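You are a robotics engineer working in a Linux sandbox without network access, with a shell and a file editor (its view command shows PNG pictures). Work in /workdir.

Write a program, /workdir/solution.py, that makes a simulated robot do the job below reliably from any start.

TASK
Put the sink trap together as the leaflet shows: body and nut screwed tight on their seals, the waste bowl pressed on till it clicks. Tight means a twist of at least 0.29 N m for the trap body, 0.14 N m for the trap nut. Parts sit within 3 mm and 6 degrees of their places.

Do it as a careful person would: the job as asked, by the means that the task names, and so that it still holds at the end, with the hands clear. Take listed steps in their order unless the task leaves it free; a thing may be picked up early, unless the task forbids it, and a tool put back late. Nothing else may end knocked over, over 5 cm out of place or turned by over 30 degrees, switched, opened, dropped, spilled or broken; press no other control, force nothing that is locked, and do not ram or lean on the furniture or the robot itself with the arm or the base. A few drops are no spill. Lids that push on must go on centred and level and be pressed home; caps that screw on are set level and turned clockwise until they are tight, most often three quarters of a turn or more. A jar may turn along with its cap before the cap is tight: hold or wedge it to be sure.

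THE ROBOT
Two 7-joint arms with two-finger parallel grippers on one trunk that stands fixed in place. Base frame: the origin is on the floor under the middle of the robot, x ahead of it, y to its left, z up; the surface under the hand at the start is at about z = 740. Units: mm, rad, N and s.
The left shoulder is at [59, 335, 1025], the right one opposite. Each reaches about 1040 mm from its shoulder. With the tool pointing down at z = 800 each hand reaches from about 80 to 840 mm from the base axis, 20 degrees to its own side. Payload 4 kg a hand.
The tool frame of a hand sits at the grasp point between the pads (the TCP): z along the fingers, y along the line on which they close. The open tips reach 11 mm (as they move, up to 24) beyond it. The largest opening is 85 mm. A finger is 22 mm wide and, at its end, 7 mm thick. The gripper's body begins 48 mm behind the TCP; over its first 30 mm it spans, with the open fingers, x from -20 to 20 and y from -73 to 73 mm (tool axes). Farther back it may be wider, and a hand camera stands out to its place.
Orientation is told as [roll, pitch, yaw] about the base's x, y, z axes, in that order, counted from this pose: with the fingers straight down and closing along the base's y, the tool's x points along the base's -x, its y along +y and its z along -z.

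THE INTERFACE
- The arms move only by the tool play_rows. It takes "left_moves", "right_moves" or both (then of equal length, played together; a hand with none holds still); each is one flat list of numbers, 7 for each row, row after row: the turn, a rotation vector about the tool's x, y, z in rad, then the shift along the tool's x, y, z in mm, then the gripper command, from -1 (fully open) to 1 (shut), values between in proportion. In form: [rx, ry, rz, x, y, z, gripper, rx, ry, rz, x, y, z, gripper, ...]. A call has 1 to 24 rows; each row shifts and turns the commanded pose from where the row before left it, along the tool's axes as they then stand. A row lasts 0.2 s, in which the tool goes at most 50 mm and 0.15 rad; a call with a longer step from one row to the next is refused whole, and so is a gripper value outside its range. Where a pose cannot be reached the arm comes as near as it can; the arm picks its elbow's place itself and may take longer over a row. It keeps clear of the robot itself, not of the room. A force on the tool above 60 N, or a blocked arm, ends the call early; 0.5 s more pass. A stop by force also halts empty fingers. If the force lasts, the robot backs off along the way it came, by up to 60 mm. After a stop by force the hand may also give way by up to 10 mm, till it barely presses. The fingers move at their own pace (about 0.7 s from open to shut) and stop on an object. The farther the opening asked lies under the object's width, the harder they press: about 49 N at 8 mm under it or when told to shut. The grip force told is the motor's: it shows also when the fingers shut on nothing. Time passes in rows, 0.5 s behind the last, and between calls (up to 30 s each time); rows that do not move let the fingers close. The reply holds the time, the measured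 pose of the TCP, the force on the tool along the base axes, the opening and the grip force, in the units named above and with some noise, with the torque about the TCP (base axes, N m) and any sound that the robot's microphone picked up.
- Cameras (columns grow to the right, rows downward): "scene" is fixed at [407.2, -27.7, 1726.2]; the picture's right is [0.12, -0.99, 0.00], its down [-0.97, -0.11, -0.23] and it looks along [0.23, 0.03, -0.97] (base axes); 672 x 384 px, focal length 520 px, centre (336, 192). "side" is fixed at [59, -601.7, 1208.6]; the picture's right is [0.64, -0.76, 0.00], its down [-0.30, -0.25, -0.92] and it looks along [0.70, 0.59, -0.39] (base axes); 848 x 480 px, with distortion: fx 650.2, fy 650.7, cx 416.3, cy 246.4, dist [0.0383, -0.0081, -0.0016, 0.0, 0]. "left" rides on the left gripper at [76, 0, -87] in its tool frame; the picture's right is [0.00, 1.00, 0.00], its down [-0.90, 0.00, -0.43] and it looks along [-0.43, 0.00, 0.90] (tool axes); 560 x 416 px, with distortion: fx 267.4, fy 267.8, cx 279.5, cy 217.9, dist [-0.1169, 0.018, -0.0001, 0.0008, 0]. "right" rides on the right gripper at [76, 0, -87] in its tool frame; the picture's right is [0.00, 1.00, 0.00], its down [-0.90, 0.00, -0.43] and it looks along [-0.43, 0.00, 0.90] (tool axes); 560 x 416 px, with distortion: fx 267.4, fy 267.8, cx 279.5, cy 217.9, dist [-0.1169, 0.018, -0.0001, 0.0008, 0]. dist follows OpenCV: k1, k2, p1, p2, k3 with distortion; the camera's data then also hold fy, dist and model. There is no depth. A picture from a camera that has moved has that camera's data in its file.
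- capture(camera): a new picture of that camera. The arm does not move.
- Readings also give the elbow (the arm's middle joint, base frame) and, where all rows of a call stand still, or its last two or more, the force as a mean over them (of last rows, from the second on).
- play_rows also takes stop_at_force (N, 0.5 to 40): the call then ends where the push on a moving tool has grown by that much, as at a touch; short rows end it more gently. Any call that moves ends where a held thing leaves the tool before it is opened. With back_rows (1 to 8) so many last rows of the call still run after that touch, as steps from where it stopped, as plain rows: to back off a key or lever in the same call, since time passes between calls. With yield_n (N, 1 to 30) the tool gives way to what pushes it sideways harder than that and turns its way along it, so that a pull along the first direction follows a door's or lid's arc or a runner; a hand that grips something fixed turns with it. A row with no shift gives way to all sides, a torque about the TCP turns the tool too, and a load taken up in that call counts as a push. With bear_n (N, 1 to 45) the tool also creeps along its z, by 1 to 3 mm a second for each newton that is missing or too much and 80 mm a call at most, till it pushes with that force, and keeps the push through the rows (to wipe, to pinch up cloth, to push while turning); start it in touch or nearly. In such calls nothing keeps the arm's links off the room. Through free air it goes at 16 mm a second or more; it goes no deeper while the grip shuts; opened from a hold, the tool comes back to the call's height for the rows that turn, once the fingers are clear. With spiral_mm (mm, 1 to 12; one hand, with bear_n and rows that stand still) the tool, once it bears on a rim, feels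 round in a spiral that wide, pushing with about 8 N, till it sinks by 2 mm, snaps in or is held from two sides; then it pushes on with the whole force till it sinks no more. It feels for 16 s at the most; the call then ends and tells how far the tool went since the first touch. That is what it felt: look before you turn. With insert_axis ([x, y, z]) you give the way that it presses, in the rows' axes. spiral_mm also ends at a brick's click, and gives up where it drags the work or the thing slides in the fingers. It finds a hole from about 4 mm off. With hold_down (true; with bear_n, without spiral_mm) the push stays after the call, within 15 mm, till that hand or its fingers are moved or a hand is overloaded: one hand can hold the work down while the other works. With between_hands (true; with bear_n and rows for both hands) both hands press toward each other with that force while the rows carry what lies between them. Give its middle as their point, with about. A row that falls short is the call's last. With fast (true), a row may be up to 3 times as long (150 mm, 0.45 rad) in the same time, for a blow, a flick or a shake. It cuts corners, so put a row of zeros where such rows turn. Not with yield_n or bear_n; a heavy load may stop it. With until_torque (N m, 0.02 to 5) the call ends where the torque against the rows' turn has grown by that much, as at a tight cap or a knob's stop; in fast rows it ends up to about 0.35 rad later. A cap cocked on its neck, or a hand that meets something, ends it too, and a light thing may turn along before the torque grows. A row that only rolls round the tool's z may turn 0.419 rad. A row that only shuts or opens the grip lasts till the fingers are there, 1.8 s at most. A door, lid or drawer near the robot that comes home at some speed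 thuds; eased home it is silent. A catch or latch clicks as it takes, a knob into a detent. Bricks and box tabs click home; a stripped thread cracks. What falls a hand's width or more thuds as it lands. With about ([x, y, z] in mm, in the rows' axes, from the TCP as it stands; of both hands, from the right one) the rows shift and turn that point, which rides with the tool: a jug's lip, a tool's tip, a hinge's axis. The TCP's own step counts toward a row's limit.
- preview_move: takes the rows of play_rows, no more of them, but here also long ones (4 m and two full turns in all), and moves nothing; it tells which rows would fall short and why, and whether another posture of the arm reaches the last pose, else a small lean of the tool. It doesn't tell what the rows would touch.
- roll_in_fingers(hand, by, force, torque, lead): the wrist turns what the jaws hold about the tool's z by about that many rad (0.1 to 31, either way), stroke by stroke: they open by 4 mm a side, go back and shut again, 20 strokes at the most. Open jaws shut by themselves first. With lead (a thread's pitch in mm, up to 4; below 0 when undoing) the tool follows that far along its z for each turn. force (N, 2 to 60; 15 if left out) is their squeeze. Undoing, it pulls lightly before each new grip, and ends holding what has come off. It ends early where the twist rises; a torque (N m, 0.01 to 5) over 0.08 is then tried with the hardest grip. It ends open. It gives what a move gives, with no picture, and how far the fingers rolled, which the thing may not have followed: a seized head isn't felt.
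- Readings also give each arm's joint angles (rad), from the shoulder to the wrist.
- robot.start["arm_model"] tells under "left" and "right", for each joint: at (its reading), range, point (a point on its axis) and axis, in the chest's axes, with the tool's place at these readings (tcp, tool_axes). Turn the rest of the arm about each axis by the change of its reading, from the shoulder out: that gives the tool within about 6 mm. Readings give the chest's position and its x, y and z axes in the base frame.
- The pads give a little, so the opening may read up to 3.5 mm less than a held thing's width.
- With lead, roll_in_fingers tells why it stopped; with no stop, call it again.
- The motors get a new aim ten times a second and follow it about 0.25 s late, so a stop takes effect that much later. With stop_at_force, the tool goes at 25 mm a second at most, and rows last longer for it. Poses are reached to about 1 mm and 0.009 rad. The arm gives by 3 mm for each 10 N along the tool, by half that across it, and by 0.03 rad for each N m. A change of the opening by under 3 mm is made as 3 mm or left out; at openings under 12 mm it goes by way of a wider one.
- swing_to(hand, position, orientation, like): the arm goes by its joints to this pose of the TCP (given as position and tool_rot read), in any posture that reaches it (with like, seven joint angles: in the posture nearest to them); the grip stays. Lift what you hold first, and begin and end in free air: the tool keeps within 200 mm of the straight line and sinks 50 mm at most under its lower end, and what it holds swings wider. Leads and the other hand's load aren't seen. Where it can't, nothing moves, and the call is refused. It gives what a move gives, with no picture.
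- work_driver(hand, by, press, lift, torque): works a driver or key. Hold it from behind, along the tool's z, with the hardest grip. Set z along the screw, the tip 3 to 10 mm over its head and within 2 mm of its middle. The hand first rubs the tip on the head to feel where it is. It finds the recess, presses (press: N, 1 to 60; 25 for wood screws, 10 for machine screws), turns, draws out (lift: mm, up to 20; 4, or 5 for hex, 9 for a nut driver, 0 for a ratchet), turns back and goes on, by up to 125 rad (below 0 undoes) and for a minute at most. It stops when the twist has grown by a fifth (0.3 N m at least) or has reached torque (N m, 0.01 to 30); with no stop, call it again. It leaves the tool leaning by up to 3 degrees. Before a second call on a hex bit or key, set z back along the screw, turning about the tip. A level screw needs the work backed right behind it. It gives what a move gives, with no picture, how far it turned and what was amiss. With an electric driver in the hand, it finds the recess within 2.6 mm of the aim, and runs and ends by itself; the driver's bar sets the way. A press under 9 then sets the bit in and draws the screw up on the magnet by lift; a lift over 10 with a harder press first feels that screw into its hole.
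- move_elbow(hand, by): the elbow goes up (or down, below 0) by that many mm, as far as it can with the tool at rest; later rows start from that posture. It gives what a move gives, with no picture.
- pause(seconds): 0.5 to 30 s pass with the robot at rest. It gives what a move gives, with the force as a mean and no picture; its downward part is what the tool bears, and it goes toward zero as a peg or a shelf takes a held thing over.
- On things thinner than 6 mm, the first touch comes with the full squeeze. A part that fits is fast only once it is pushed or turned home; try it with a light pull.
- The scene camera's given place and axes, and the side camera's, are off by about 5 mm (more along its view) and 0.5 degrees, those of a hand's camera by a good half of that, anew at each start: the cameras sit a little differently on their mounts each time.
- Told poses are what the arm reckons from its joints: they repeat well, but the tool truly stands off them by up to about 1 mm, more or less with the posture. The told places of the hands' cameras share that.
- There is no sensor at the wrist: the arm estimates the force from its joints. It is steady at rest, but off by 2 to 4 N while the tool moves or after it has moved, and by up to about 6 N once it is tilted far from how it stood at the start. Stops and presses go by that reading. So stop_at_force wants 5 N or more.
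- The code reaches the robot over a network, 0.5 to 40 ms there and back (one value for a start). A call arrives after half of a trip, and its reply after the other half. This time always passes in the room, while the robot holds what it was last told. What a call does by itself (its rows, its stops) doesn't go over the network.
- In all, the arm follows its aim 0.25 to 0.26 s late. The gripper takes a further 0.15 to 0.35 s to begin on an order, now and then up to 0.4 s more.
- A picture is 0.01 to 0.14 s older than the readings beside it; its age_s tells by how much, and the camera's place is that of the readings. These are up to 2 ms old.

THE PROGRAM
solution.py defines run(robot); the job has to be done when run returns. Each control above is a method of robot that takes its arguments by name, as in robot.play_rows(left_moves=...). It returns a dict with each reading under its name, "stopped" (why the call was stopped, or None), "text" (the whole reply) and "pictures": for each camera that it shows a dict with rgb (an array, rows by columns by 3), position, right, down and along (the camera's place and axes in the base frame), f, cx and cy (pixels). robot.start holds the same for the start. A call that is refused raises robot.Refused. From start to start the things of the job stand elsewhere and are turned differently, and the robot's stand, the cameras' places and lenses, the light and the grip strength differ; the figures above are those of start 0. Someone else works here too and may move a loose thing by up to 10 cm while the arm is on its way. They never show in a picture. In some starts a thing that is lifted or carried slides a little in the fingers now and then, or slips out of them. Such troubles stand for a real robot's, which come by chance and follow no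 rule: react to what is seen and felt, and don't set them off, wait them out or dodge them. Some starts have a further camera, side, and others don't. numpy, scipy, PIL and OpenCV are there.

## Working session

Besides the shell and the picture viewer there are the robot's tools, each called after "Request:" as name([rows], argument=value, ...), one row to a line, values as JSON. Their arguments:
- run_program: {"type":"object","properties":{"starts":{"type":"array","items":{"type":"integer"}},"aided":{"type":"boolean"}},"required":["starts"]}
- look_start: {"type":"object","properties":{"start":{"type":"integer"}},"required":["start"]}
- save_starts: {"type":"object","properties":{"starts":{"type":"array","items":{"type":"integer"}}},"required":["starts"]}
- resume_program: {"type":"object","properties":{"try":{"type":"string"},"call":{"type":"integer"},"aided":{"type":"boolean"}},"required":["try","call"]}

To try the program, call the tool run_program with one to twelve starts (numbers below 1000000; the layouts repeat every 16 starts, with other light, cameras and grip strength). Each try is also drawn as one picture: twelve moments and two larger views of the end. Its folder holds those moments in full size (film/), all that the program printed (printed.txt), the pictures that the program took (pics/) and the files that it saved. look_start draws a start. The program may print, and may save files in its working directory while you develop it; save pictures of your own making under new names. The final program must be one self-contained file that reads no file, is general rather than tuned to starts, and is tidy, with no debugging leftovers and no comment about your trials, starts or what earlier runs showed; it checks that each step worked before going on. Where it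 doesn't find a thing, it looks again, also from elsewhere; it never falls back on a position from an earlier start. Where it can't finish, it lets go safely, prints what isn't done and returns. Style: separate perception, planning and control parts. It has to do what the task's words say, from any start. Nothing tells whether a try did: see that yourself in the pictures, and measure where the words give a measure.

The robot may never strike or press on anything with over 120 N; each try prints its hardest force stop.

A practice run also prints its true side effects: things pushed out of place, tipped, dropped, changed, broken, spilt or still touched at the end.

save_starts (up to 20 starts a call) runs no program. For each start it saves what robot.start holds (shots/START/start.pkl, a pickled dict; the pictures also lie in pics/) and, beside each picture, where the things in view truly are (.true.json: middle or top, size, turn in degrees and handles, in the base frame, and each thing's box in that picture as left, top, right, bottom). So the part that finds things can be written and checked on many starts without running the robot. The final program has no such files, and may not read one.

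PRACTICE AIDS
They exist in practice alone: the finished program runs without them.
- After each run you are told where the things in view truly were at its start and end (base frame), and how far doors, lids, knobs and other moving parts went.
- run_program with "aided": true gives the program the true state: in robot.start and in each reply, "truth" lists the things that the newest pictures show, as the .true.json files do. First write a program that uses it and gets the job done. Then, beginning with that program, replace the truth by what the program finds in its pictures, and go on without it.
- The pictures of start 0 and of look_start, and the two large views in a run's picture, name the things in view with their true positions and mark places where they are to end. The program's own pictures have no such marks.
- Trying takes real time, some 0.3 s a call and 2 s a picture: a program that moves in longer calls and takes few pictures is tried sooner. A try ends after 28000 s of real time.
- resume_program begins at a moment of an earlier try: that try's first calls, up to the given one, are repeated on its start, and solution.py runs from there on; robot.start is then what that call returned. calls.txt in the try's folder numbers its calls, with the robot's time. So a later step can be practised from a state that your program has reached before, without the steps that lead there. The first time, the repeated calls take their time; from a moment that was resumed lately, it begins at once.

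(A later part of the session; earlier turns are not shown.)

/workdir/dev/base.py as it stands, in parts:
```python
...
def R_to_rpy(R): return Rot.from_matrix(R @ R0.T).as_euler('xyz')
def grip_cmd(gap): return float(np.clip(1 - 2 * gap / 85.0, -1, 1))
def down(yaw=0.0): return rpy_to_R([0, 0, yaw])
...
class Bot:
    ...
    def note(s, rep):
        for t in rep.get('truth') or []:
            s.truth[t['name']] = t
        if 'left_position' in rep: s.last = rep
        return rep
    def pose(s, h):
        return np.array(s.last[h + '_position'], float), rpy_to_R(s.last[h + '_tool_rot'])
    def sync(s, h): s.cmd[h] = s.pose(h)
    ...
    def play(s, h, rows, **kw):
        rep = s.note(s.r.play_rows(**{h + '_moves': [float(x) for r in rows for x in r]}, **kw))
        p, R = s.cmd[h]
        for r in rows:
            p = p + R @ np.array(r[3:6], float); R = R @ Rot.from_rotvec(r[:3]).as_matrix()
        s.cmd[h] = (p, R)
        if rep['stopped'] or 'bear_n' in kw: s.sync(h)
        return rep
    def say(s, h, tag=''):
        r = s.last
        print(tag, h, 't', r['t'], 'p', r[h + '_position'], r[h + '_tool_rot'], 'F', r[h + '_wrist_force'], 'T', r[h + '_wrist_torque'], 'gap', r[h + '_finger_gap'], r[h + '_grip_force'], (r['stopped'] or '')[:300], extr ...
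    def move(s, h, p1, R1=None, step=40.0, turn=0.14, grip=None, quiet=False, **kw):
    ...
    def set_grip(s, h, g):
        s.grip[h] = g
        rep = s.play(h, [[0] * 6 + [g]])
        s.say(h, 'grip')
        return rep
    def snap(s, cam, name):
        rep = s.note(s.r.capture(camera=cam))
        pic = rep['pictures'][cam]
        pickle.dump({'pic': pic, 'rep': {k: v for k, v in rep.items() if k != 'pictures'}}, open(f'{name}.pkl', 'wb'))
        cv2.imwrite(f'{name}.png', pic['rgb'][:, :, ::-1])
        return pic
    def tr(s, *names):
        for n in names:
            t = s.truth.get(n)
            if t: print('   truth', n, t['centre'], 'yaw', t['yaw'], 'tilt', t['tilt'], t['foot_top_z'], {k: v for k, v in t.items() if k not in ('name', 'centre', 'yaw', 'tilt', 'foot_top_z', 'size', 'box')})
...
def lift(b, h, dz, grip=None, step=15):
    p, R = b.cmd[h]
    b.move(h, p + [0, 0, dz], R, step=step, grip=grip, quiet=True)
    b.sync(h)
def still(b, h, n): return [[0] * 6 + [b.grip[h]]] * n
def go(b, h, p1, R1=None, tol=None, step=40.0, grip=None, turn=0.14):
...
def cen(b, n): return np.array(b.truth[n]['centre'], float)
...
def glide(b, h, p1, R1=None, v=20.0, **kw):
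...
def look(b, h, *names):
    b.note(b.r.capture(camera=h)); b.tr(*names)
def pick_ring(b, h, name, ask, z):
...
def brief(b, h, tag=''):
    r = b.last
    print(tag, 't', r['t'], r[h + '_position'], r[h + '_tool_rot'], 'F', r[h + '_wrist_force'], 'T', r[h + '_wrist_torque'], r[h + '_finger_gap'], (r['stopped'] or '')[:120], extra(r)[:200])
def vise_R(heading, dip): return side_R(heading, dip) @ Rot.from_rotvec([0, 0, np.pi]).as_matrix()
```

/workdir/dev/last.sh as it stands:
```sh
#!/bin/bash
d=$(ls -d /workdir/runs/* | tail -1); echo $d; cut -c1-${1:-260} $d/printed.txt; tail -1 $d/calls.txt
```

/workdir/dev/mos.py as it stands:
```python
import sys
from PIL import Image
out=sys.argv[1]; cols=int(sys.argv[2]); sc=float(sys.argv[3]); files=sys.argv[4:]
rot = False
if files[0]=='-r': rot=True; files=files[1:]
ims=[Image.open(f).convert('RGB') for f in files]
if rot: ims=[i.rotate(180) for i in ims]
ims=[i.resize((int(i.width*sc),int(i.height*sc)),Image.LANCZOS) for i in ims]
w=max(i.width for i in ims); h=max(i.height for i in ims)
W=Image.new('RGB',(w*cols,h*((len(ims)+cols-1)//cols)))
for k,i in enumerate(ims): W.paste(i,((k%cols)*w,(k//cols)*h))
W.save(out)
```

```bash
cd /workdir; dev/last.sh 330
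```

```text
/workdir/runs/022_start5
start [421.0, 0.3, 862.9] 1.571 [-1.4, -0.3, 1.0] [0.12, -0.08, -0.1] | -1.583 0.28 cup -115.0 body 89.0 rel -156.0  taken
0 [421.1, 0.3, 862.9] 1.565 [-1.3, -0.2, 0.0] [0.13, -0.14, 0.06] | -1.586 0.12 cup -115.0 body 89.0 rel -156.0  
1 [421.1, 0.4, 862.9] 1.558 [-1.2, 0.5, 0.0] [-0.06, -0.07, 0.27] | -1.592 -0.12 cup -116.0 body 89.0 rel -155.0  
2 [421.5, 0.4, 862.9] 1.55 [-0.8, 0.9, 0.2] [-0.18, -0.07, 0.54] | -1.599 -0.35 cup -116.0 body 88.0 rel -156.0  
3 [421.5, -0.2, 862.9] 1.541 [0.2, 2.2, -0.2] [-0.24, 0.05, 0.57] | -1.599 -0.34 cup -116.0 body 88.0 rel -156.0  
4 [421.4, -0.2, 862.9] 1.529 [-0.1, 1.6, 0.5] [-0.21, 0.12, 0.54] | -1.599 -0.35 cup -116.0 body 88.0 rel -156.0  
5 [421.3, -0.2, 862.9] 1.519 [-0.9, 0.4, 0.1] [-0.1, 0.07, 0.54] | -1.6 -0.34 cup -116.0 body 88.0 rel -156.0  
6 [421.2, -0.1, 862.9] 1.503 [-1.8, 0.3, -0.1] [-0.05, 0.04, 0.57] | -1.6 -0.31 cup -116.0 body 88.0 rel -156.0  
7 [421.2, -0.1, 862.9] 1.494 [-1.1, 0.4, -0.6] [-0.07, 0.12, 0.59] | -1.6 -0.29 cup -116.0 body 88.0 rel -156.0  
8 [421.1, -0.1, 862.9] 1.475 [-1.1, 0.3, -0.5] [-0.07, 0.14, 0.53] | -1.599 -0.26 cup -116.0 body 88.0 rel -156.0  
9 [421.1, -0.1, 862.9] 1.464 [-0.1, 0.3, -0.5] [-0.08, 0.25, 0.42] | -1.597 -0.24 cup -116.0 body 88.0 rel -156.0  
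10 [421.1, -0.1, 862.9] 1.452 [-0.6, 0.2, -0.1] [-0.03, 0.14, 0.36] | -1.597 -0.23 cup -116.0 body 88.0 rel -156.0  
11 [421.1, 0.0, 862.9] 1.44 [0.0, 0.5, 0.2] [-0.11, 0.2, 0.36] | -1.597 -0.22 cup -116.0 body 88.0 rel -156.0  
12 [421.0, 0.1, 862.9] 1.424 [-0.5, 1.4, 0.4] [-0.12, 0.14, 0.27] | -1.594 -0.1 cup -116.0 body 88.0 rel -156.0  
13 [421.0, 0.1, 862.9] 1.414 [-0.9, 0.7, 0.5] [-0.06, 0.06, 0.29] | -1.594 -0.1 cup -116.0 body 88.0 rel -156.0  
14 [420.9, 0.2, 862.9] 1.402 [-0.7, 0.9, 0.0] [-0.14, 0.11, 0.27] | -1.594 -0.09 cup -116.0 body 88.0 rel -156.0  
15 [421.1, 0.3, 862.9] 1.393 [-0.7, 0.2, -1.4] [-0.01, 0.02, 0.35] | -1.595 -0.16 cup -116.0 body 88.0 rel -156.0  
16 [421.1, 0.2, 862.8] 1.382 [-0.4, -0.1, -1.3] [0.03, 0.07, 0.43] | -1.597 -0.25 cup -116.0 body 88.0 rel -156.0  
17 [421.2, 0.3, 862.8] 1.372 [0.0, 0.0, -0.3] [0.02, 0.11, 0.47] | -1.597 -0.28 cup -116.0 body 88.0 rel -156.0  
18 [421.2, 0.3, 862.8] 1.363 [0.0, -0.2, -0.2] [0.04, 0.14, 0.56] | -1.599 -0.33 cup -116.0 body 88.0 rel -156.0  
19 [421.3, 0.3, 862.8] 1.349 [-0.4, -0.2, 0.4] [-0.04, 0.05, 0.63] | -1.6 -0.35 cup -116.0 body 88.0 rel -156.0  
20 [421.3, 0.4, 862.8] 1.338 [-0.6, -0.4, -0.3] [0.03, 0.02, 0.68] | -1.6 -0.39 cup -116.0 body 88.0 rel -156.0  
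21 [421.4, 0.2, 862.8] 1.328 [-1.2, 0.0, 0.2] [-0.05, -0.13, 0.73] | -1.602 -0.46 cup -116.0 body 88.0 rel -156.0  
22 [421.3, 0.3, 862.9] 1.314 [-0.7, 0.2, 0.1] [-0.15, -0.04, 0.69] | -1.604 -0.5 cup -116.0 body 88.0 rel -156.0  
23 [421.4, 0.3, 862.8] 1.309 [-0.7, 0.0, 0.3] [-0.09, -0.07, 0.75] | -1.604 -0.55 cup -116.0 body 87.0 rel -157.0  
24 [421.4, 0.3, 862.8] 1.297 [-0.5, -0.3, 0.5] [-0.1, -0.01, 0.76] | -1.606 -0.57 cup -116.0 body 87.0 rel -157.0  
25 [421.5, 0.3, 862.8] 1.286 [-0.8, -0.2, 0.6] [-0.05, -0.09, 0.82] | -1.608 -0.62 cup -117.0 body 87.0 rel -156.0  
26 [421.6, 0.3, 862.7] 1.272 [-0.3, 0.5, -0.5] [-0.09, 0.04, 0.83] | -1.609 -0.66 cup -117.0 body 87.0 rel -156.0  
27 [421.6, 0.0, 862.7] 1.26 [1.2, 1.1, -0.8] [-0.13, 0.16, 0.88] | -1.609 -0.69 cup -117.0 body 87.0 rel -156.0  
28 [420.9, 0.5, 862.7] 1.251 [0.0, 1.7, 0.8] [-0.2, 0.03, 0.85] | -1.606 -0.72 cup -117.0 body 87.0 rel -156.0  
29 [421.3, 0.6, 862.7] 1.234 [-0.4, 0.4, 1.1] [-0.1, -0.08, 0.85] | -1.606 -0.71 cup -117.0 body 87.0 rel -156.0  
235 255.7 s play_rows
```

```bash
cd /workdir; cat > dev/e17.py <<'EOF'
def run(robot):
    b = Bot(robot)
    h = 'left'; v = 'right'
    b.set_grip(v, -1); b.sync(v); p, R = b.pose(v); go(b, v, p - 140 * R[:, 2], R, step=20)
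    b.sync(h); lift(b, h, 4); go(b, h, [420, 0, 866], down(3.0)); go(b, h, [420, 0, 866], down(4.7), tol=0.4); go(b, h, [420, 0, 862.5]); b.set_grip(h, grip_cmd(56)); w = b.pose(h)[0][:2]; print('w', w)
    go(b, h, [420, 0, 900]); go(b, h, [420, 0, 900], down(2.5)); go(b, h, [420, 0, 900], down(0)); b.snap(h, 'a0'); b.tr('trap cup', 'trap body')
    go(b, h, [600, 150, 900]); look(b, h, 'dip pipe'); c = cen(b, 'dip pipe')
    go(b, h, [c[0], c[1], 890]); go(b, h, [c[0], c[1], 835], tol=0.5); print(b.pose(h)[0] - c); b.set_grip(h, 1)
    glide(b, h, [c[0], c[1], 865]); glide(b, h, [c[0] - 80, c[1] - 40, 965]); glide(b, h, [w[0], w[1], 965]); go(b, h, [w[0], w[1], 952], tol=0.4); b.snap(h, 'a1'); b.snap(v, 'a2'); b.tr('dip pipe', 'trap cup'); b.say(h)
    for k in range(8):
        rep = b.move(h, [w[0], w[1], 942 - 8 * k], step=2, stop_at_force=6, quiet=True); brief(b, h); b.tr('dip pipe')
        if rep['stopped']: break
    b.play(h, still(b, h, 10), bear_n=15); brief(b, h); b.tr('dip pipe', 'trap cup')
    b.snap(h, 'a3'); b.snap(v, 'a4')
EOF
cat dev/base.py dev/e17.py > solution.py
```

```text
(no output)
```

Request:
resume_program(try="runs/022_start5", call=208, aided=true)

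```text
start 5: the program ran to its end; ended at 291 s after 40 calls; force stops 0; side effects: trap pipe is still touched; picture: runs/023_start5/film.png
truly, at the start (base frame, mm): trap cup middle [596.0, -35.0, 767.0], turned -6.0 degrees; cup seal middle [600.0, 167.0, 754.0], turned -86.0 degrees; dip pipe middle [700.0, 161.0, 794.0], turned -86.0 degrees; pipe seal middle [592.0, 263.0, 755.0], turned -86.0 degrees; waste strainer middle [687.0, -201.0, 752.0], turned -90.0 degrees; waste stopper middle [590.0, -295.0, 760.0], turned -90.0 degrees; trap body middle [685.0, 255.0, 781.0], turned -86.0 degrees; trap nut middle [591.0, -199.0, 755.0], turned -90.0 degrees; waste bowl middle [686.0, -293.0, 765.0], turned -90.0 degrees; parts tray middle [639.0, -247.0, 746.0], turned -90.0 degrees; parts tray middle [644.0, 219.0, 746.0], turned -86.0 degrees
truly, at the end (base frame, mm): trap cup middle [421.0, 0.0, 767.0], turned 65.0 degrees; cup seal middle [421.0, -1.0, 779.0], turned -19.0 degrees; dip pipe middle [421.0, -1.0, 861.0], turned -85.0 degrees; pipe seal middle [592.0, 263.0, 755.0], turned -86.0 degrees; waste strainer middle [687.0, -201.0, 752.0], turned -90.0 degrees; waste stopper middle [590.0, -295.0, 760.0], turned -90.0 degrees; trap body middle [420.0, -14.0, 818.0], turned -91.0 degrees; trap nut middle [591.0, -199.0, 755.0], turned -90.0 degrees; waste bowl middle [686.0, -293.0, 765.0], turned -90.0 degrees; parts tray middle [639.0, -247.0, 746.0], turned -90.0 degrees; parts tray middle [644.0, 219.0, 746.0], turned -86.0 degrees
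grip right t 237.8 p [420.9, -4.4, 766.2] [-0.005, 1.1, -1.581] F [2.6, 0.6, 1.3] T [0.04, 0.0, 0.46] gap 85.1 0.0  
grip left t 253.6 p [420.0, -0.3, 863.1] [0.002, -0.002, -1.583] F [-1.8, 0.8, -0.1] T [-0.15, -0.14, 0.0] gap 55.7 0.0  
w [420.   -0.3]
   truth trap cup [420.0, 0.0, 767.0] yaw 65.0 tilt 0 [740.0, 794.0] {}
   truth trap body [420.0, -14.0, 818.0] yaw -91.0 tilt 0 [781.0, 855.0] {}
   truth dip pipe [700.0, 161.0, 794.0] yaw -86.0 tilt 0 [744.0, 844.0] {}
[-0.4 -0.2 41.6]
grip left t 268.2 p [699.6, 160.8, 835.8] [0.0, -0.002, -0.001] F [-0.3, 0.1, 0.2] T [0.05, 0.01, 0.04] gap 32.0 36.9  
   truth dip pipe [421.0, -1.0, 910.0] yaw -86.0 tilt 0 [860.0, 961.0] {}
   truth trap cup [420.0, 0.0, 767.0] yaw 65.0 tilt 0 [740.0, 794.0] {}
 left t 278.4 p [420.1, -0.4, 952.1] [0.002, 0.003, -0.002] F [-1.8, 1.7, 0.3] T [-0.2, -0.27, 0.0] gap 32.0 36.8  
 t 280.2 [419.8, -0.6, 941.6] [0.002, 0.002, -0.002] F [-1.1, 1.5, -0.2] T [-0.25, -0.2, 0.13] 32.0  
   truth dip pipe [420.0, -1.0, 900.0] yaw -86.0 tilt 0 [850.0, 950.0] {}
 t 281.7 [420.0, -0.8, 934.3] [0.002, 0.002, -0.002] F [-0.3, 1.9, 0.3] T [-0.28, -0.02, 0.12] 32.0  
   truth dip pipe [420.0, -1.0, 893.0] yaw -86.0 tilt 0 [842.0, 943.0] {}
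 t 283.2 [420.0, -0.5, 926.5] [0.002, 0.002, -0.002] F [-1.3, 0.2, 0.4] T [-0.05, -0.18, 0.05] 32.0  
   truth dip pipe [421.0, -1.0, 885.0] yaw -86.0 tilt 0 [835.0, 935.0] {}
 t 284.7 [420.1, -0.4, 918.1] [0.002, 0.003, -0.002] F [-0.5, 0.3, -0.2] T [-0.05, 0.05, -0.03] 32.0  
   truth dip pipe [421.0, 0.0, 876.0] yaw -86.0 tilt 0 [826.0, 926.0] {}
 t 286.0 [420.5, -0.5, 910.1] [0.002, 0.002, -0.002] F [-0.7, 0.2, 1.1] T [-0.08, -0.03, 0.04] 32.0  
   truth dip pipe [421.0, 0.0, 869.0] yaw -86.0 tilt 0 [818.0, 919.0] {}
 t 287.3 [420.3, -0.3, 902.7] [0.002, 0.002, -0.002] F [-1.1, 0.3, 2.4] T [-0.08, 0.03, 0.04] 32.0  
   truth dip pipe [421.0, 0.0, 861.0] yaw -86.0 tilt 0 [811.0, 911.0] {}
 t 288.5 [420.4, -0.4, 902.7] [0.002, 0.002, -0.002] F [-0.8, 0.1, 1.2] T [-0.09, 0.0, 0.0] 32.0 stopped in row 3 (left hand): the force on the tool changed by as much as was asked; the commanded pose now lies on the  
   truth dip pipe [421.0, -1.0, 861.0] yaw -86.0 tilt 0 [811.0, 911.0] {}
 t 291.0 [420.2, -0.6, 902.7] [0.002, -0.002, 0.0] F [-2.7, 2.1, 14.7] T [0.11, 0.02, -0.05] 32.0  
   truth dip pipe [421.0, -1.0, 861.0] yaw -85.0 tilt 0 [811.0, 911.0] {}
   truth trap cup [421.0, 0.0, 767.0] yaw 65.0 tilt 0 [740.0, 794.0] {}
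```

```bash
cd /workdir; dev/last.sh 230; d=$(ls -d runs/* | tail -1); python dev/mos.py view/a.png 2 1.3 $d/a{1,2,3,4}.png
```

```text
/workdir/runs/023_start5
grip right t 237.8 p [420.9, -4.4, 766.2] [-0.005, 1.1, -1.581] F [2.6, 0.6, 1.3] T [0.04, 0.0, 0.46] gap 85.1 0.0  
grip left t 253.6 p [420.0, -0.3, 863.1] [0.002, -0.002, -1.583] F [-1.8, 0.8, -0.1] T [-0.15, -0.14, 0.0] gap 55.7 0.0  
w [420.   -0.3]
   truth trap cup [420.0, 0.0, 767.0] yaw 65.0 tilt 0 [740.0, 794.0] {}
   truth trap body [420.0, -14.0, 818.0] yaw -91.0 tilt 0 [781.0, 855.0] {}
   truth dip pipe [700.0, 161.0, 794.0] yaw -86.0 tilt 0 [744.0, 844.0] {}
[-0.4 -0.2 41.6]
grip left t 268.2 p [699.6, 160.8, 835.8] [0.0, -0.002, -0.001] F [-0.3, 0.1, 0.2] T [0.05, 0.01, 0.04] gap 32.0 36.9  
   truth dip pipe [421.0, -1.0, 910.0] yaw -86.0 tilt 0 [860.0, 961.0] {}
   truth trap cup [420.0, 0.0, 767.0] yaw 65.0 tilt 0 [740.0, 794.0] {}
 left t 278.4 p [420.1, -0.4, 952.1] [0.002, 0.003, -0.002] F [-1.8, 1.7, 0.3] T [-0.2, -0.27, 0.0] gap 32.0 36.8  
 t 280.2 [419.8, -0.6, 941.6] [0.002, 0.002, -0.002] F [-1.1, 1.5, -0.2] T [-0.25, -0.2, 0.13] 32.0  
   truth dip pipe [420.0, -1.0, 900.0] yaw -86.0 tilt 0 [850.0, 950.0] {}
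 t 281.7 [420.0, -0.8, 934.3] [0.002, 0.002, -0.002] F [-0.3, 1.9, 0.3] T [-0.28, -0.02, 0.12] 32.0  
   truth dip pipe [420.0, -1.0, 893.0] yaw -86.0 tilt 0 [842.0, 943.0] {}
 t 283.2 [420.0, -0.5, 926.5] [0.002, 0.002, -0.002] F [-1.3, 0.2, 0.4] T [-0.05, -0.18, 0.05] 32.0  
   truth dip pipe [421.0, -1.0, 885.0] yaw -86.0 tilt 0 [835.0, 935.0] {}
 t 284.7 [420.1, -0.4, 918.1] [0.002, 0.003, -0.002] F [-0.5, 0.3, -0.2] T [-0.05, 0.05, -0.03] 32.0  
   truth dip pipe [421.0, 0.0, 876.0] yaw -86.0 tilt 0 [826.0, 926.0] {}
 t 286.0 [420.5, -0.5, 910.1] [0.002, 0.002, -0.002] F [-0.7, 0.2, 1.1] T [-0.08, -0.03, 0.04] 32.0  
   truth dip pipe [421.0, 0.0, 869.0] yaw -86.0 tilt 0 [818.0, 919.0] {}
 t 287.3 [420.3, -0.3, 902.7] [0.002, 0.002, -0.002] F [-1.1, 0.3, 2.4] T [-0.08, 0.03, 0.04] 32.0  
   truth dip pipe [421.0, 0.0, 861.0] yaw -86.0 tilt 0 [811.0, 911.0] {}
 t 288.5 [420.4, -0.4, 902.7] [0.002, 0.002, -0.002] F [-0.8, 0.1, 1.2] T [-0.09, 0.0, 0.0] 32.0 stopped in row 3 (left hand): the force on the tool changed by as much as was asked; the commanded pose now lies on the  
   truth dip pipe [421.0, -1.0, 861.0] yaw -86.0 tilt 0 [811.0, 911.0] {}
 t 291.0 [420.2, -0.6, 902.7] [0.002, -0.002, 0.0] F [-2.7, 2.1, 14.7] T [0.11, 0.02, -0.05] 32.0  
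   truth dip pipe [421.0, -1.0, 861.0] yaw -85.0 tilt 0 [811.0, 911.0] {}
   truth trap cup [421.0, 0.0, 767.0] yaw 65.0 tilt 0 [740.0, 794.0] {}
248 291.0 s capture
```

View /workdir/view/a.png

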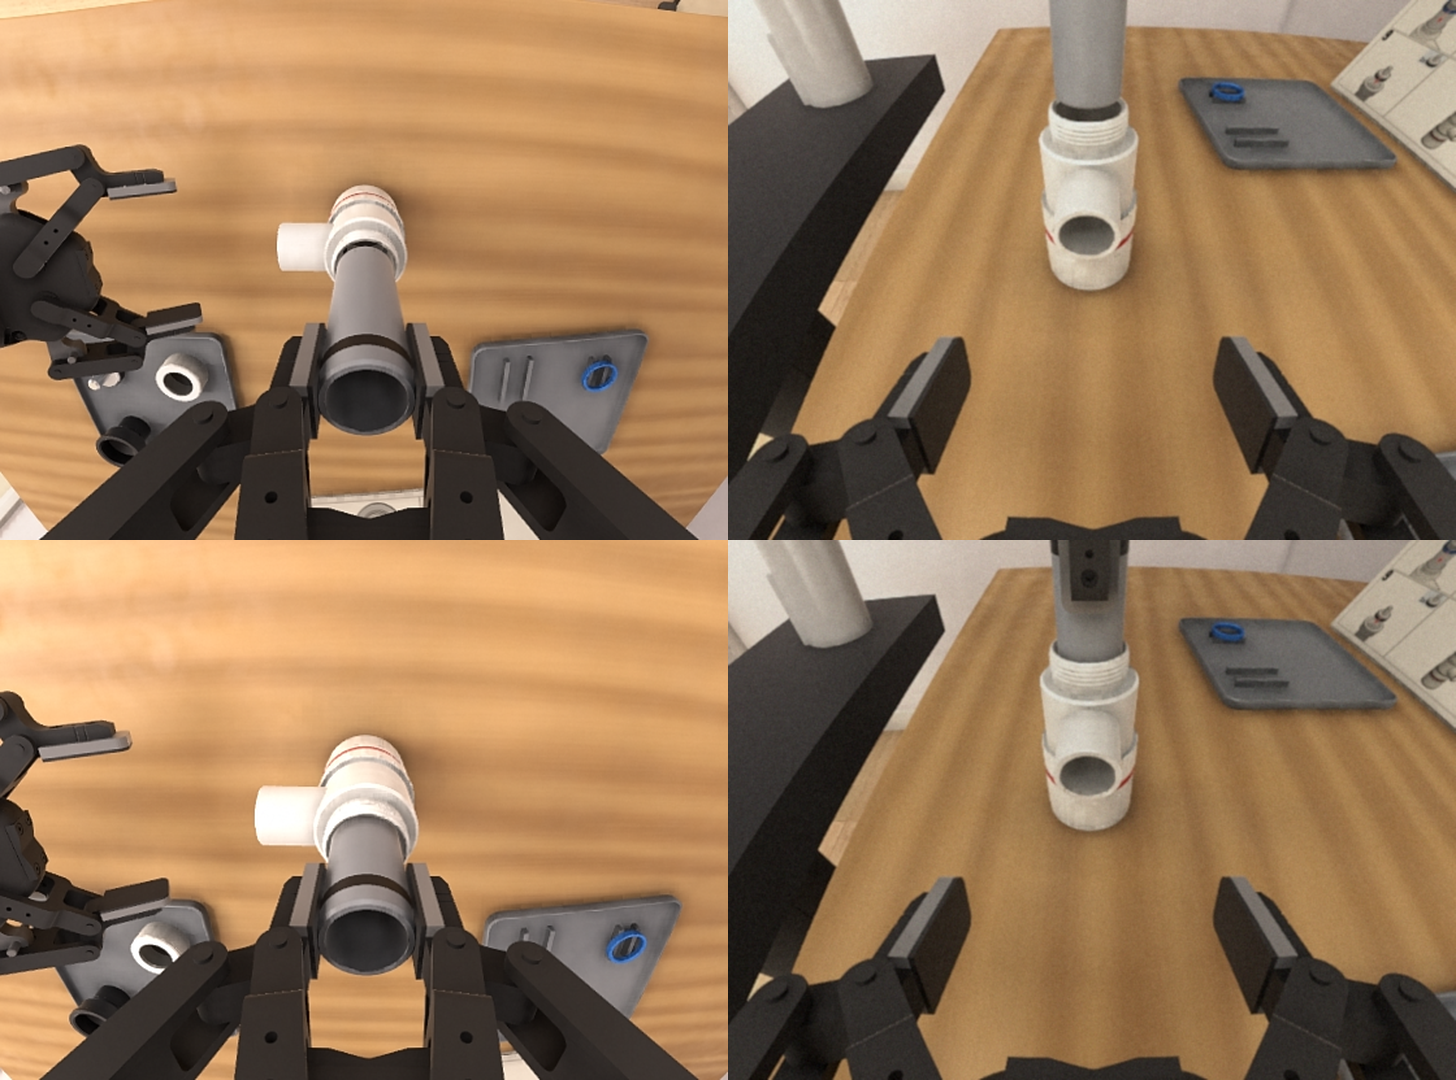

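```bash
cd /workdir; cat > dev/e18.py <<'EOF'
def run(robot):
    b = Bot(robot)
    h = 'left'; v = 'right'; w = np.array([420.1, -0.4])
    b.play(h, [[0, 0, 0, 0, 0, -7, 1]]); b.set_grip(h, grip_cmd(50)); b.sync(h); go(b, h, [w[0], w[1], 960]); b.snap(h, 'a0'); b.tr('dip pipe', 'trap cup')
    go(b, h, [560, 200, 960]); look(b, h); c = cen(b, 'pipe seal'); go(b, h, [c[0], c[1], 850])
    off = pick_ring(b, h, 'pipe seal', 38.65, 768.5); print('off', off)
    glide(b, h, [c[0], c[1], 860]); glide(b, h, [500, 130, 945]); glide(b, h, [w[0], w[1], 945], down(0)); glide(b, h, [w[0] + off[0], w[1], 919 + off[2]]); b.snap(h, 'a1'); b.snap(v, 'a2'); b.tr('pipe seal', 'dip pipe'); b.say(h)
    for k in range(8):
        glide(b, h, [w[0] + off[0], w[1], 917 - 2 * k + off[2]]); brief(b, h); b.tr('pipe seal')
    for k in range(4):
        glide(b, h, [w[0] + off[0], w[1], 895 - 10 * k + off[2]]); brief(b, h); b.tr('pipe seal')
    b.set_grip(h, grip_cmd(48)); go(b, h, [w[0], w[1], 950]); b.snap(h, 'a3'); b.snap(v, 'a4'); b.tr('pipe seal', 'dip pipe', 'trap cup')
EOF
cat dev/base.py dev/e18.py > solution.py
```

```text
(no output)
```

Request:
resume_program(try="runs/023_start5", call=248, aided=true)

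```text
start 5: the program ran to its end; ended at 333 s after 36 calls; force stops 0; side effects: none; picture: runs/024_start5/film.png
truly, at the start (base frame, mm): trap cup middle [596.0, -35.0, 767.0], turned -6.0 degrees; cup seal middle [600.0, 167.0, 754.0], turned -86.0 degrees; dip pipe middle [700.0, 161.0, 794.0], turned -86.0 degrees; pipe seal middle [592.0, 263.0, 755.0], turned -86.0 degrees; waste strainer middle [687.0, -201.0, 752.0], turned -90.0 degrees; waste stopper middle [590.0, -295.0, 760.0], turned -90.0 degrees; trap body middle [685.0, 255.0, 781.0], turned -86.0 degrees; trap nut middle [591.0, -199.0, 755.0], turned -90.0 degrees; waste bowl middle [686.0, -293.0, 765.0], turned -90.0 degrees; parts tray middle [639.0, -247.0, 746.0], turned -90.0 degrees; parts tray middle [644.0, 219.0, 746.0], turned -86.0 degrees
truly, at the end (base frame, mm): trap cup middle [421.0, 0.0, 767.0], turned 65.0 degrees; cup seal middle [421.0, -1.0, 779.0], turned -19.0 degrees; dip pipe middle [421.0, -1.0, 861.0], turned -85.0 degrees; pipe seal middle [420.0, -1.0, 911.0], turned -85.0 degrees; waste strainer middle [687.0, -201.0, 752.0], turned -90.0 degrees; waste stopper middle [590.0, -295.0, 760.0], turned -90.0 degrees; trap body middle [420.0, -14.0, 818.0], turned -91.0 degrees; trap nut middle [591.0, -199.0, 755.0], turned -90.0 degrees; waste bowl middle [686.0, -293.0, 765.0], turned -90.0 degrees; parts tray middle [639.0, -247.0, 746.0], turned -90.0 degrees; parts tray middle [644.0, 219.0, 746.0], turned -86.0 degrees
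0 [811.0, 911.0] {}
 left t 315.7 p [419.6, -0.5, 931.8] [0.0, 0.0, 0.0] F [-0.1, 0.8, 0.5] T [-0.18, 0.09, -0.02] gap 38.7 0.5  
 t 316.7 [420.1, 0.5, 930.8] [0.0, 0.0, 0.0] F [0.2, 0.2, -0.8] T [-0.1, 0.2, -0.01] 38.7  
   truth pipe seal [421.0, 0.0, 917.0] yaw -85.0 tilt 0 [914.0, 920.0] {}
 t 317.6 [420.1, 0.1, 928.2] [0.0, 0.0, 0.0] F [-0.1, -0.3, 0.3] T [-0.01, 0.18, 0.01] 38.7  
   truth pipe seal [421.0, 0.0, 915.0] yaw -85.0 tilt 0 [912.0, 918.0] {}
 t 318.5 [419.7, -0.9, 926.1] [0.0, 0.0, 0.0] F [0.1, 1.0, 0.0] T [-0.14, 0.17, 0.02] 38.7  
   truth pipe seal [420.0, -1.0, 913.0] yaw -85.0 tilt 0 [910.0, 916.0] {}
 t 319.4 [420.6, -1.1, 926.2] [0.0, 0.0, 0.0] F [-1.3, 1.0, 1.8] T [-0.1, 0.06, -0.04] 39.0  
   truth pipe seal [421.0, -1.0, 913.0] yaw -85.0 tilt 0 [910.0, 916.0] {}
 t 320.4 [420.9, -0.7, 922.2] [0.0, 0.0, 0.0] F [-0.7, 0.9, 2.3] T [-0.23, -0.09, 0.01] 39.0  
   truth pipe seal [420.0, -1.0, 913.0] yaw -86.0 tilt 0 [910.0, 916.0] {}
 t 321.3 [420.2, -0.5, 920.9] [0.0, -0.002, 0.0] F [-1.0, 0.7, 3.7] T [-0.19, -0.15, 0.02] 39.0  
   truth pipe seal [420.0, -1.0, 913.0] yaw -85.0 tilt 0 [910.0, 916.0] {}
 t 322.9 [419.7, -0.4, 918.7] [0.0, 0.0, 0.0] F [-2.0, -0.7, 0.1] T [0.09, -0.12, 0.09] 39.0  
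   truth pipe seal [420.0, -1.0, 914.0] yaw -85.0 tilt 0 [911.0, 917.0] {}
 t 323.8 [419.8, -0.5, 917.5] [0.0, 0.0, 0.0] F [-1.6, 0.7, 0.9] T [-0.08, -0.05, 0.05] 39.0  
   truth pipe seal [420.0, -1.0, 913.0] yaw -85.0 tilt 0 [910.0, 916.0] {}
 t 325.3 [420.0, -0.3, 908.6] [0.0, 0.0, 0.0] F [-0.2, 0.5, 1.2] T [-0.08, 0.03, 0.09] 38.7  
   truth pipe seal [420.0, 0.0, 913.0] yaw -85.0 tilt 0 [910.0, 916.0] {}
 t 326.6 [420.3, -0.0, 898.2] [0.0, 0.0, 0.0] F [-0.9, 0.5, -0.2] T [-0.04, -0.02, 0.17] 38.7  
   truth pipe seal [420.0, 0.0, 913.0] yaw -85.0 tilt 0 [909.0, 916.0] {}
 t 327.9 [420.3, 0.1, 888.7] [0.0, 0.0, 0.0] F [-0.5, 0.7, -0.6] T [-0.09, 0.06, 0.03] 38.7  
   truth pipe seal [420.0, -1.0, 913.0] yaw -85.0 tilt 0 [909.0, 916.0] {}
 t 329.2 [420.0, -1.0, 881.1] [-0.002, -0.002, 0.0] F [-1.5, 0.7, 5.8] T [-0.09, 0.09, 0.01] 39.0  
   truth pipe seal [421.0, -1.0, 911.0] yaw -85.0 tilt 4 [907.0, 916.0] {}
grip left t 331.5 p [419.7, -0.6, 880.0] [0.0, 0.0, 0.0] F [0.1, 0.9, -0.1] T [-0.22, 0.21, 0.02] gap 48.3 0.0  
   truth pipe seal [420.0, -1.0, 911.0] yaw -85.0 tilt 4 [907.0, 916.0] {}
   truth dip pipe [421.0, -1.0, 861.0] yaw -85.0 tilt 0 [811.0, 911.0] {}
   truth trap cup [421.0, 0.0, 767.0] yaw 65.0 tilt 0 [740.0, 794.0] {}
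```

```bash
cd /workdir; dev/last.sh 230 | head -24; d=$(ls -d runs/* | tail -1); tail -1 $d/calls.txt; python dev/mos.py view/a.png 2 1.3 $d/a{1,2,3,4}.png
```

```text
/workdir/runs/024_start5
grip left t 292.9 p [420.4, -0.7, 901.8] [0.0, -0.002, 0.0] F [-0.2, -0.9, 0.3] T [0.06, 0.16, 0.02] gap 49.6 0.1  
   truth dip pipe [421.0, -1.0, 861.0] yaw -85.0 tilt 0 [811.0, 911.0] {}
   truth trap cup [421.0, 0.0, 767.0] yaw 65.0 tilt 0 [740.0, 794.0] {}
grip left t 300.9 p [591.9, 263.4, 768.5] [0.0, 0.0, 0.0] F [-1.2, 1.3, 0.9] T [-0.16, 0.0, -0.07] gap 38.7 1.0  
   truth pipe seal [592.0, 264.0, 769.0] yaw -85.0 tilt 0 [766.0, 772.0] {}
off [ 0.   0.  13.5]
   truth pipe seal [420.0, -1.0, 918.0] yaw -85.0 tilt 0 [915.0, 921.0] {}
   truth dip pipe [421.0, -1.0, 861.0] yaw -85.0 tilt 0 [811.0, 911.0] {}
 left t 315.7 p [419.6, -0.5, 931.8] [0.0, 0.0, 0.0] F [-0.1, 0.8, 0.5] T [-0.18, 0.09, -0.02] gap 38.7 0.5  
 t 316.7 [420.1, 0.5, 930.8] [0.0, 0.0, 0.0] F [0.2, 0.2, -0.8] T [-0.1, 0.2, -0.01] 38.7  
   truth pipe seal [421.0, 0.0, 917.0] yaw -85.0 tilt 0 [914.0, 920.0] {}
 t 317.6 [420.1, 0.1, 928.2] [0.0, 0.0, 0.0] F [-0.1, -0.3, 0.3] T [-0.01, 0.18, 0.01] 38.7  
   truth pipe seal [421.0, 0.0, 915.0] yaw -85.0 tilt 0 [912.0, 918.0] {}
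 t 318.5 [419.7, -0.9, 926.1] [0.0, 0.0, 0.0] F [0.1, 1.0, 0.0] T [-0.14, 0.17, 0.02] 38.7  
   truth pipe seal [420.0, -1.0, 913.0] yaw -85.0 tilt 0 [910.0, 916.0] {}
 t 319.4 [420.6, -1.1, 926.2] [0.0, 0.0, 0.0] F [-1.3, 1.0, 1.8] T [-0.1, 0.06, -0.04] 39.0  
   truth pipe seal [421.0, -1.0, 913.0] yaw -85.0 tilt 0 [910.0, 916.0] {}
 t 320.4 [420.9, -0.7, 922.2] [0.0, 0.0, 0.0] F [-0.7, 0.9, 2.3] T [-0.23, -0.09, 0.01] 39.0  
   truth pipe seal [420.0, -1.0, 913.0] yaw -86.0 tilt 0 [910.0, 916.0] {}
 t 321.3 [420.2, -0.5, 920.9] [0.0, -0.002, 0.0] F [-1.0, 0.7, 3.7] T [-0.19, -0.15, 0.02] 39.0  
   truth pipe seal [420.0, -1.0, 913.0] yaw -85.0 tilt 0 [910.0, 916.0] {}
 t 322.9 [419.7, -0.4, 918.7] [0.0, 0.0, 0.0] F [-2.0, -0.7, 0.1] T [0.09, -0.12, 0.09] 39.0  
   truth pipe seal [420.0, -1.0, 914.0] yaw -85.0 tilt 0 [911.0, 917.0] {}
284 332.6 s capture
```

View /workdir/view/a.png

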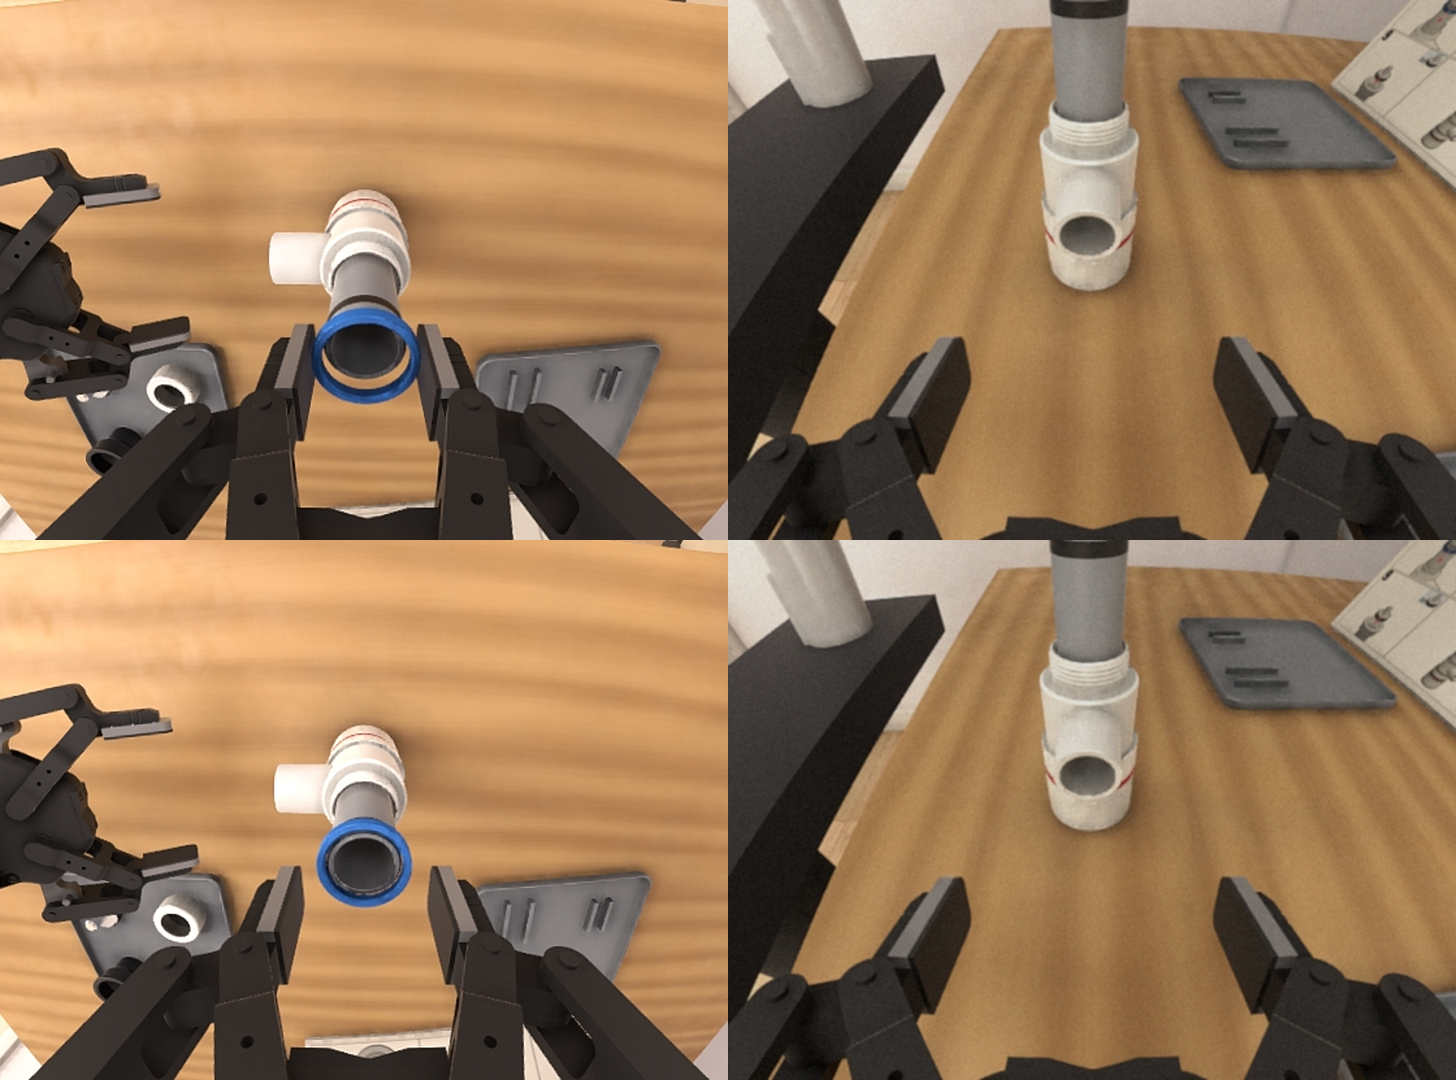

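```bash
cd /workdir; cat > dev/e19.py <<'EOF'
def run(robot):
    b = Bot(robot)
    h = 'left'; v = 'right'; w = np.array([420.1, -0.4])
    look(b, h); b.set_grip(h, grip_cmd(33.5)); go(b, h, [w[0], w[1], 942], tol=0.5)
    for z in (939, 936, 933, 930, 927, 923, 918, 910, 900, 890, 885, 882, 879, 876, 873):
        b.move(h, [w[0], w[1], z], step=3, quiet=True); brief(b, h); b.tr('pipe seal')
    lift(b, h, 12); b.set_grip(h, grip_cmd(48)); go(b, h, [w[0], w[1], 950]); b.snap(h, 'a3'); b.snap(v, 'a4'); b.tr('pipe seal', 'dip pipe', 'trap cup')
EOF
cat dev/base.py dev/e19.py > solution.py
```

```text
(no output)
```

Request:
resume_program(try="runs/024_start5", call=284, aided=true)

```text
start 5: the program ran to its end; ended at 350 s after 23 calls; force stops 0; side effects: none; picture: runs/025_start5/film.png
truly, at the start (base frame, mm): trap cup middle [596.0, -35.0, 767.0], turned -6.0 degrees; cup seal middle [600.0, 167.0, 754.0], turned -86.0 degrees; dip pipe middle [700.0, 161.0, 794.0], turned -86.0 degrees; pipe seal middle [592.0, 263.0, 755.0], turned -86.0 degrees; waste strainer middle [687.0, -201.0, 752.0], turned -90.0 degrees; waste stopper middle [590.0, -295.0, 760.0], turned -90.0 degrees; trap body middle [685.0, 255.0, 781.0], turned -86.0 degrees; trap nut middle [591.0, -199.0, 755.0], turned -90.0 degrees; waste bowl middle [686.0, -293.0, 765.0], turned -90.0 degrees; parts tray middle [639.0, -247.0, 746.0], turned -90.0 degrees; parts tray middle [644.0, 219.0, 746.0], turned -86.0 degrees
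truly, at the end (base frame, mm): trap cup middle [421.0, -1.0, 767.0], turned 65.0 degrees; cup seal middle [421.0, -1.0, 779.0], turned -19.0 degrees; dip pipe middle [420.0, 0.0, 861.0], turned -86.0 degrees; pipe seal middle [420.0, -1.0, 858.0], turned -86.0 degrees; waste strainer middle [687.0, -201.0, 752.0], turned -90.0 degrees; waste stopper middle [590.0, -295.0, 760.0], turned -90.0 degrees; trap body middle [421.0, -14.0, 818.0], turned -91.0 degrees; trap nut middle [591.0, -199.0, 755.0], turned -90.0 degrees; waste bowl middle [686.0, -293.0, 765.0], turned -90.0 degrees; parts tray middle [639.0, -247.0, 746.0], turned -90.0 degrees; parts tray middle [644.0, 219.0, 746.0], turned -86.0 degrees
-1.0, 911.0] yaw -85.0 tilt 3 [907.0, 915.0] {}
 t 337.3 [420.8, -0.8, 936.6] [-0.004, -0.007, 0.0] F [-1.7, 2.7, 12.0] T [-0.22, -0.02, 0.07] 33.9  
   truth pipe seal [421.0, -1.0, 911.0] yaw -85.0 tilt 2 [907.0, 914.0] {}
 t 338.0 [421.0, -1.5, 935.0] [-0.004, -0.009, 0.0] F [-2.7, 3.4, 15.1] T [-0.28, -0.12, 0.09] 34.6  
   truth pipe seal [421.0, -2.0, 909.0] yaw -85.0 tilt 1 [906.0, 913.0] {}
 t 338.9 [421.0, -1.3, 932.3] [-0.006, -0.009, 0.0] F [-2.2, 1.4, 16.5] T [-0.15, -0.16, 0.07] 34.6  
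   truth pipe seal [421.0, -2.0, 906.0] yaw -85.0 tilt 1 [903.0, 910.0] {}
 t 339.9 [421.4, -1.2, 927.2] [-0.006, -0.009, 0.0] F [-2.2, 0.3, 16.0] T [-0.06, -0.18, 0.1] 34.6  
   truth pipe seal [421.0, -2.0, 901.0] yaw -85.0 tilt 1 [898.0, 905.0] {}
 t 341.0 [421.4, -1.5, 918.5] [-0.006, -0.009, 0.0] F [-0.9, 1.2, 16.7] T [-0.14, 0.1, 0.11] 34.6  
   truth pipe seal [421.0, -2.0, 893.0] yaw -85.0 tilt 1 [889.0, 896.0] {}
 t 342.3 [421.6, -1.5, 909.5] [-0.006, -0.009, 0.0] F [-1.5, 1.3, 17.2] T [0.07, 0.04, -0.06] 34.6  
   truth pipe seal [421.0, -2.0, 884.0] yaw -85.0 tilt 1 [880.0, 887.0] {}
 t 343.6 [421.4, -1.5, 898.9] [-0.006, -0.009, 0.0] F [-0.7, 3.4, 17.3] T [-0.18, 0.18, 0.06] 34.6  
   truth pipe seal [421.0, -2.0, 873.0] yaw -85.0 tilt 1 [870.0, 876.0] {}
 t 344.5 [421.5, -1.5, 893.8] [-0.006, -0.009, 0.0] F [-1.0, 1.9, 16.5] T [-0.01, -0.06, 0.09] 34.6  
   truth pipe seal [421.0, -2.0, 868.0] yaw -85.0 tilt 1 [865.0, 871.0] {}
 t 345.2 [421.4, -1.3, 891.1] [-0.006, -0.009, 0.0] F [-1.6, 2.5, 15.7] T [-0.14, -0.12, 0.07] 34.6  
   truth pipe seal [421.0, -2.0, 865.0] yaw -85.0 tilt 1 [862.0, 869.0] {}
 t 345.9 [421.4, -1.5, 888.2] [-0.006, -0.009, 0.0] F [-0.6, 1.8, 15.9] T [-0.02, 0.07, 0.14] 34.6  
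   truth pipe seal [421.0, -2.0, 862.0] yaw -85.0 tilt 1 [859.0, 866.0] {}
 t 346.6 [421.5, -1.7, 885.4] [-0.006, -0.009, 0.0] F [-1.8, 1.9, 16.4] T [-0.04, -0.06, 0.15] 34.6  
   truth pipe seal [421.0, -2.0, 860.0] yaw -85.0 tilt 1 [856.0, 863.0] {}
 t 347.3 [421.7, -1.6, 884.1] [-0.004, -0.01, 0.0] F [-2.1, 1.6, 19.3] T [0.11, 0.0, 0.11] 34.6  
   truth pipe seal [421.0, -2.0, 858.0] yaw -85.0 tilt 0 [855.0, 861.0] {}
grip left t 349.2 p [419.6, -0.5, 884.7] [-0.002, -0.002, 0.0] F [-0.6, 0.7, 0.2] T [-0.07, 0.0, 0.0] gap 48.6 0.1  
   truth pipe seal [420.0, -1.0, 858.0] yaw -86.0 tilt 0 [855.0, 861.0] {}
   truth dip pipe [420.0, 0.0, 861.0] yaw -86.0 tilt 0 [811.0, 911.0] {}
   truth trap cup [421.0, -1.0, 767.0] yaw 65.0 tilt 0 [740.0, 794.0] {}
```

```bash
cd /workdir; dev/last.sh 230 | head -22; d=$(ls -d runs/* | tail -1); tail -1 $d/calls.txt
```

```text
/workdir/runs/025_start5
grip left t 333.8 p [420.4, -0.3, 947.1] [0.0, 0.0, 0.0] F [-0.1, 0.2, -1.9] T [0.01, 0.11, 0.17] gap 33.6 0.0  
 t 335.2 [420.5, 0.1, 939.1] [0.0, 0.0, 0.0] F [-0.6, 0.6, 0.4] T [-0.2, 0.13, 0.18] 33.6  
   truth pipe seal [420.0, -1.0, 911.0] yaw -85.0 tilt 4 [907.0, 916.0] {}
 t 335.9 [420.7, -0.4, 937.1] [0.0, -0.002, 0.0] F [-1.4, 1.3, 3.4] T [-0.2, -0.04, 0.11] 33.6  
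   truth pipe seal [420.0, -1.0, 911.0] yaw -85.0 tilt 3 [907.0, 915.0] {}
 t 336.6 [420.6, -0.4, 937.0] [0.0, -0.005, 0.0] F [-1.1, 1.6, 7.0] T [-0.2, -0.08, 0.09] 33.6  
   truth pipe seal [420.0, -1.0, 911.0] yaw -85.0 tilt 3 [907.0, 915.0] {}
 t 337.3 [420.8, -0.8, 936.6] [-0.004, -0.007, 0.0] F [-1.7, 2.7, 12.0] T [-0.22, -0.02, 0.07] 33.9  
   truth pipe seal [421.0, -1.0, 911.0] yaw -85.0 tilt 2 [907.0, 914.0] {}
 t 338.0 [421.0, -1.5, 935.0] [-0.004, -0.009, 0.0] F [-2.7, 3.4, 15.1] T [-0.28, -0.12, 0.09] 34.6  
   truth pipe seal [421.0, -2.0, 909.0] yaw -85.0 tilt 1 [906.0, 913.0] {}
 t 338.9 [421.0, -1.3, 932.3] [-0.006, -0.009, 0.0] F [-2.2, 1.4, 16.5] T [-0.15, -0.16, 0.07] 34.6  
   truth pipe seal [421.0, -2.0, 906.0] yaw -85.0 tilt 1 [903.0, 910.0] {}
 t 339.9 [421.4, -1.2, 927.2] [-0.006, -0.009, 0.0] F [-2.2, 0.3, 16.0] T [-0.06, -0.18, 0.1] 34.6  
   truth pipe seal [421.0, -2.0, 901.0] yaw -85.0 tilt 1 [898.0, 905.0] {}
 t 341.0 [421.4, -1.5, 918.5] [-0.006, -0.009, 0.0] F [-0.9, 1.2, 16.7] T [-0.14, 0.1, 0.11] 34.6  
   truth pipe seal [421.0, -2.0, 893.0] yaw -85.0 tilt 1 [889.0, 896.0] {}
 t 342.3 [421.6, -1.5, 909.5] [-0.006, -0.009, 0.0] F [-1.5, 1.3, 17.2] T [0.07, 0.04, -0.06] 34.6  
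   truth pipe seal [421.0, -2.0, 884.0] yaw -85.0 tilt 1 [880.0, 887.0] {}
 t 343.6 [421.4, -1.5, 898.9] [-0.006, -0.009, 0.0] F [-0.7, 3.4, 17.3] T [-0.18, 0.18, 0.06] 34.6  
   truth pipe seal [421.0, -2.0, 873.0] yaw -85.0 tilt 1 [870.0, 876.0] {}
307 350.3 s capture
```

```bash
cd /workdir; cat > dev/e20.py <<'EOF'
def run(robot):
    b = Bot(robot)
    h = 'right'; v = 'left'; w = np.array([420.1, -0.4])
    look(b, v); b.set_grip(v, -1); go(b, v, [430, 200, 960])
    R = vise_R(-np.pi / 2, 0.05); p = np.array([w[0], w[1], 817]) - 8 * R[:, 2]
    rep = b.note(robot.swing_to(hand=v, position=list(p - 150 * R[:, 2] + [0, 0, 70]), orientation=list(R_to_rpy(R)))); b.sync(v); print(b.last['left_joint angles'], b.last['left_elbow'])
    b.snap(v, 'v0')
    for d in (80, 40, 15, 0):
        go(b, v, p - d * R[:, 2], R, step=15); brief(b, v, d)
    go(b, v, p, R, tol=0.5); b.set_grip(v, 1); b.snap(v, 'v1'); b.tr('trap cup', 'dip pipe'); print(b.last['left_joint angles'], b.last['left_elbow'])
    w[0] = b.pose(v)[0][0]
    go(b, h, [430, -230, 930])
    rep = b.note(robot.swing_to(hand=h, position=[500, -230, 900], orientation=[0, 0, 0], like=[-0.32, 0.48, -0.73, 1.70, 0.35, 1.10, 2.62])); b.sync(h); print(b.last['right_joint angles'])
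    look(b, h); c = cen(b, 'trap nut')
    go(b, h, [c[0], c[1], 820], down(0), grip=grip_cmd(66)); go(b, h, [c[0], c[1], 773], tol=0.5); print(b.pose(h)[0] - c); b.set_grip(h, 1)
    glide(b, h, [c[0], c[1], 830]); glide(b, h, [500, -120, 960], v=40); glide(b, h, [w[0], w[1], 960]); go(b, h, [w[0], w[1], 946], tol=0.4); b.snap(h, 'a1'); b.snap(v, 'a2'); b.tr('trap nut', 'dip pipe'); b.say(h)
    for k in range(10):
        rep = b.move(h, [w[0], w[1], 936 - 8 * k], step=2, stop_at_force=6, quiet=True); brief(b, h); b.tr('trap nut')
        if rep['stopped']: break
    b.play(h, still(b, h, 8), bear_n=8); brief(b, h); b.tr('trap nut', 'trap cup')
    b.snap(h, 'a3'); b.snap(v, 'a4')
EOF
cat dev/base.py dev/e20.py > solution.py
```

```text
(no output)
```

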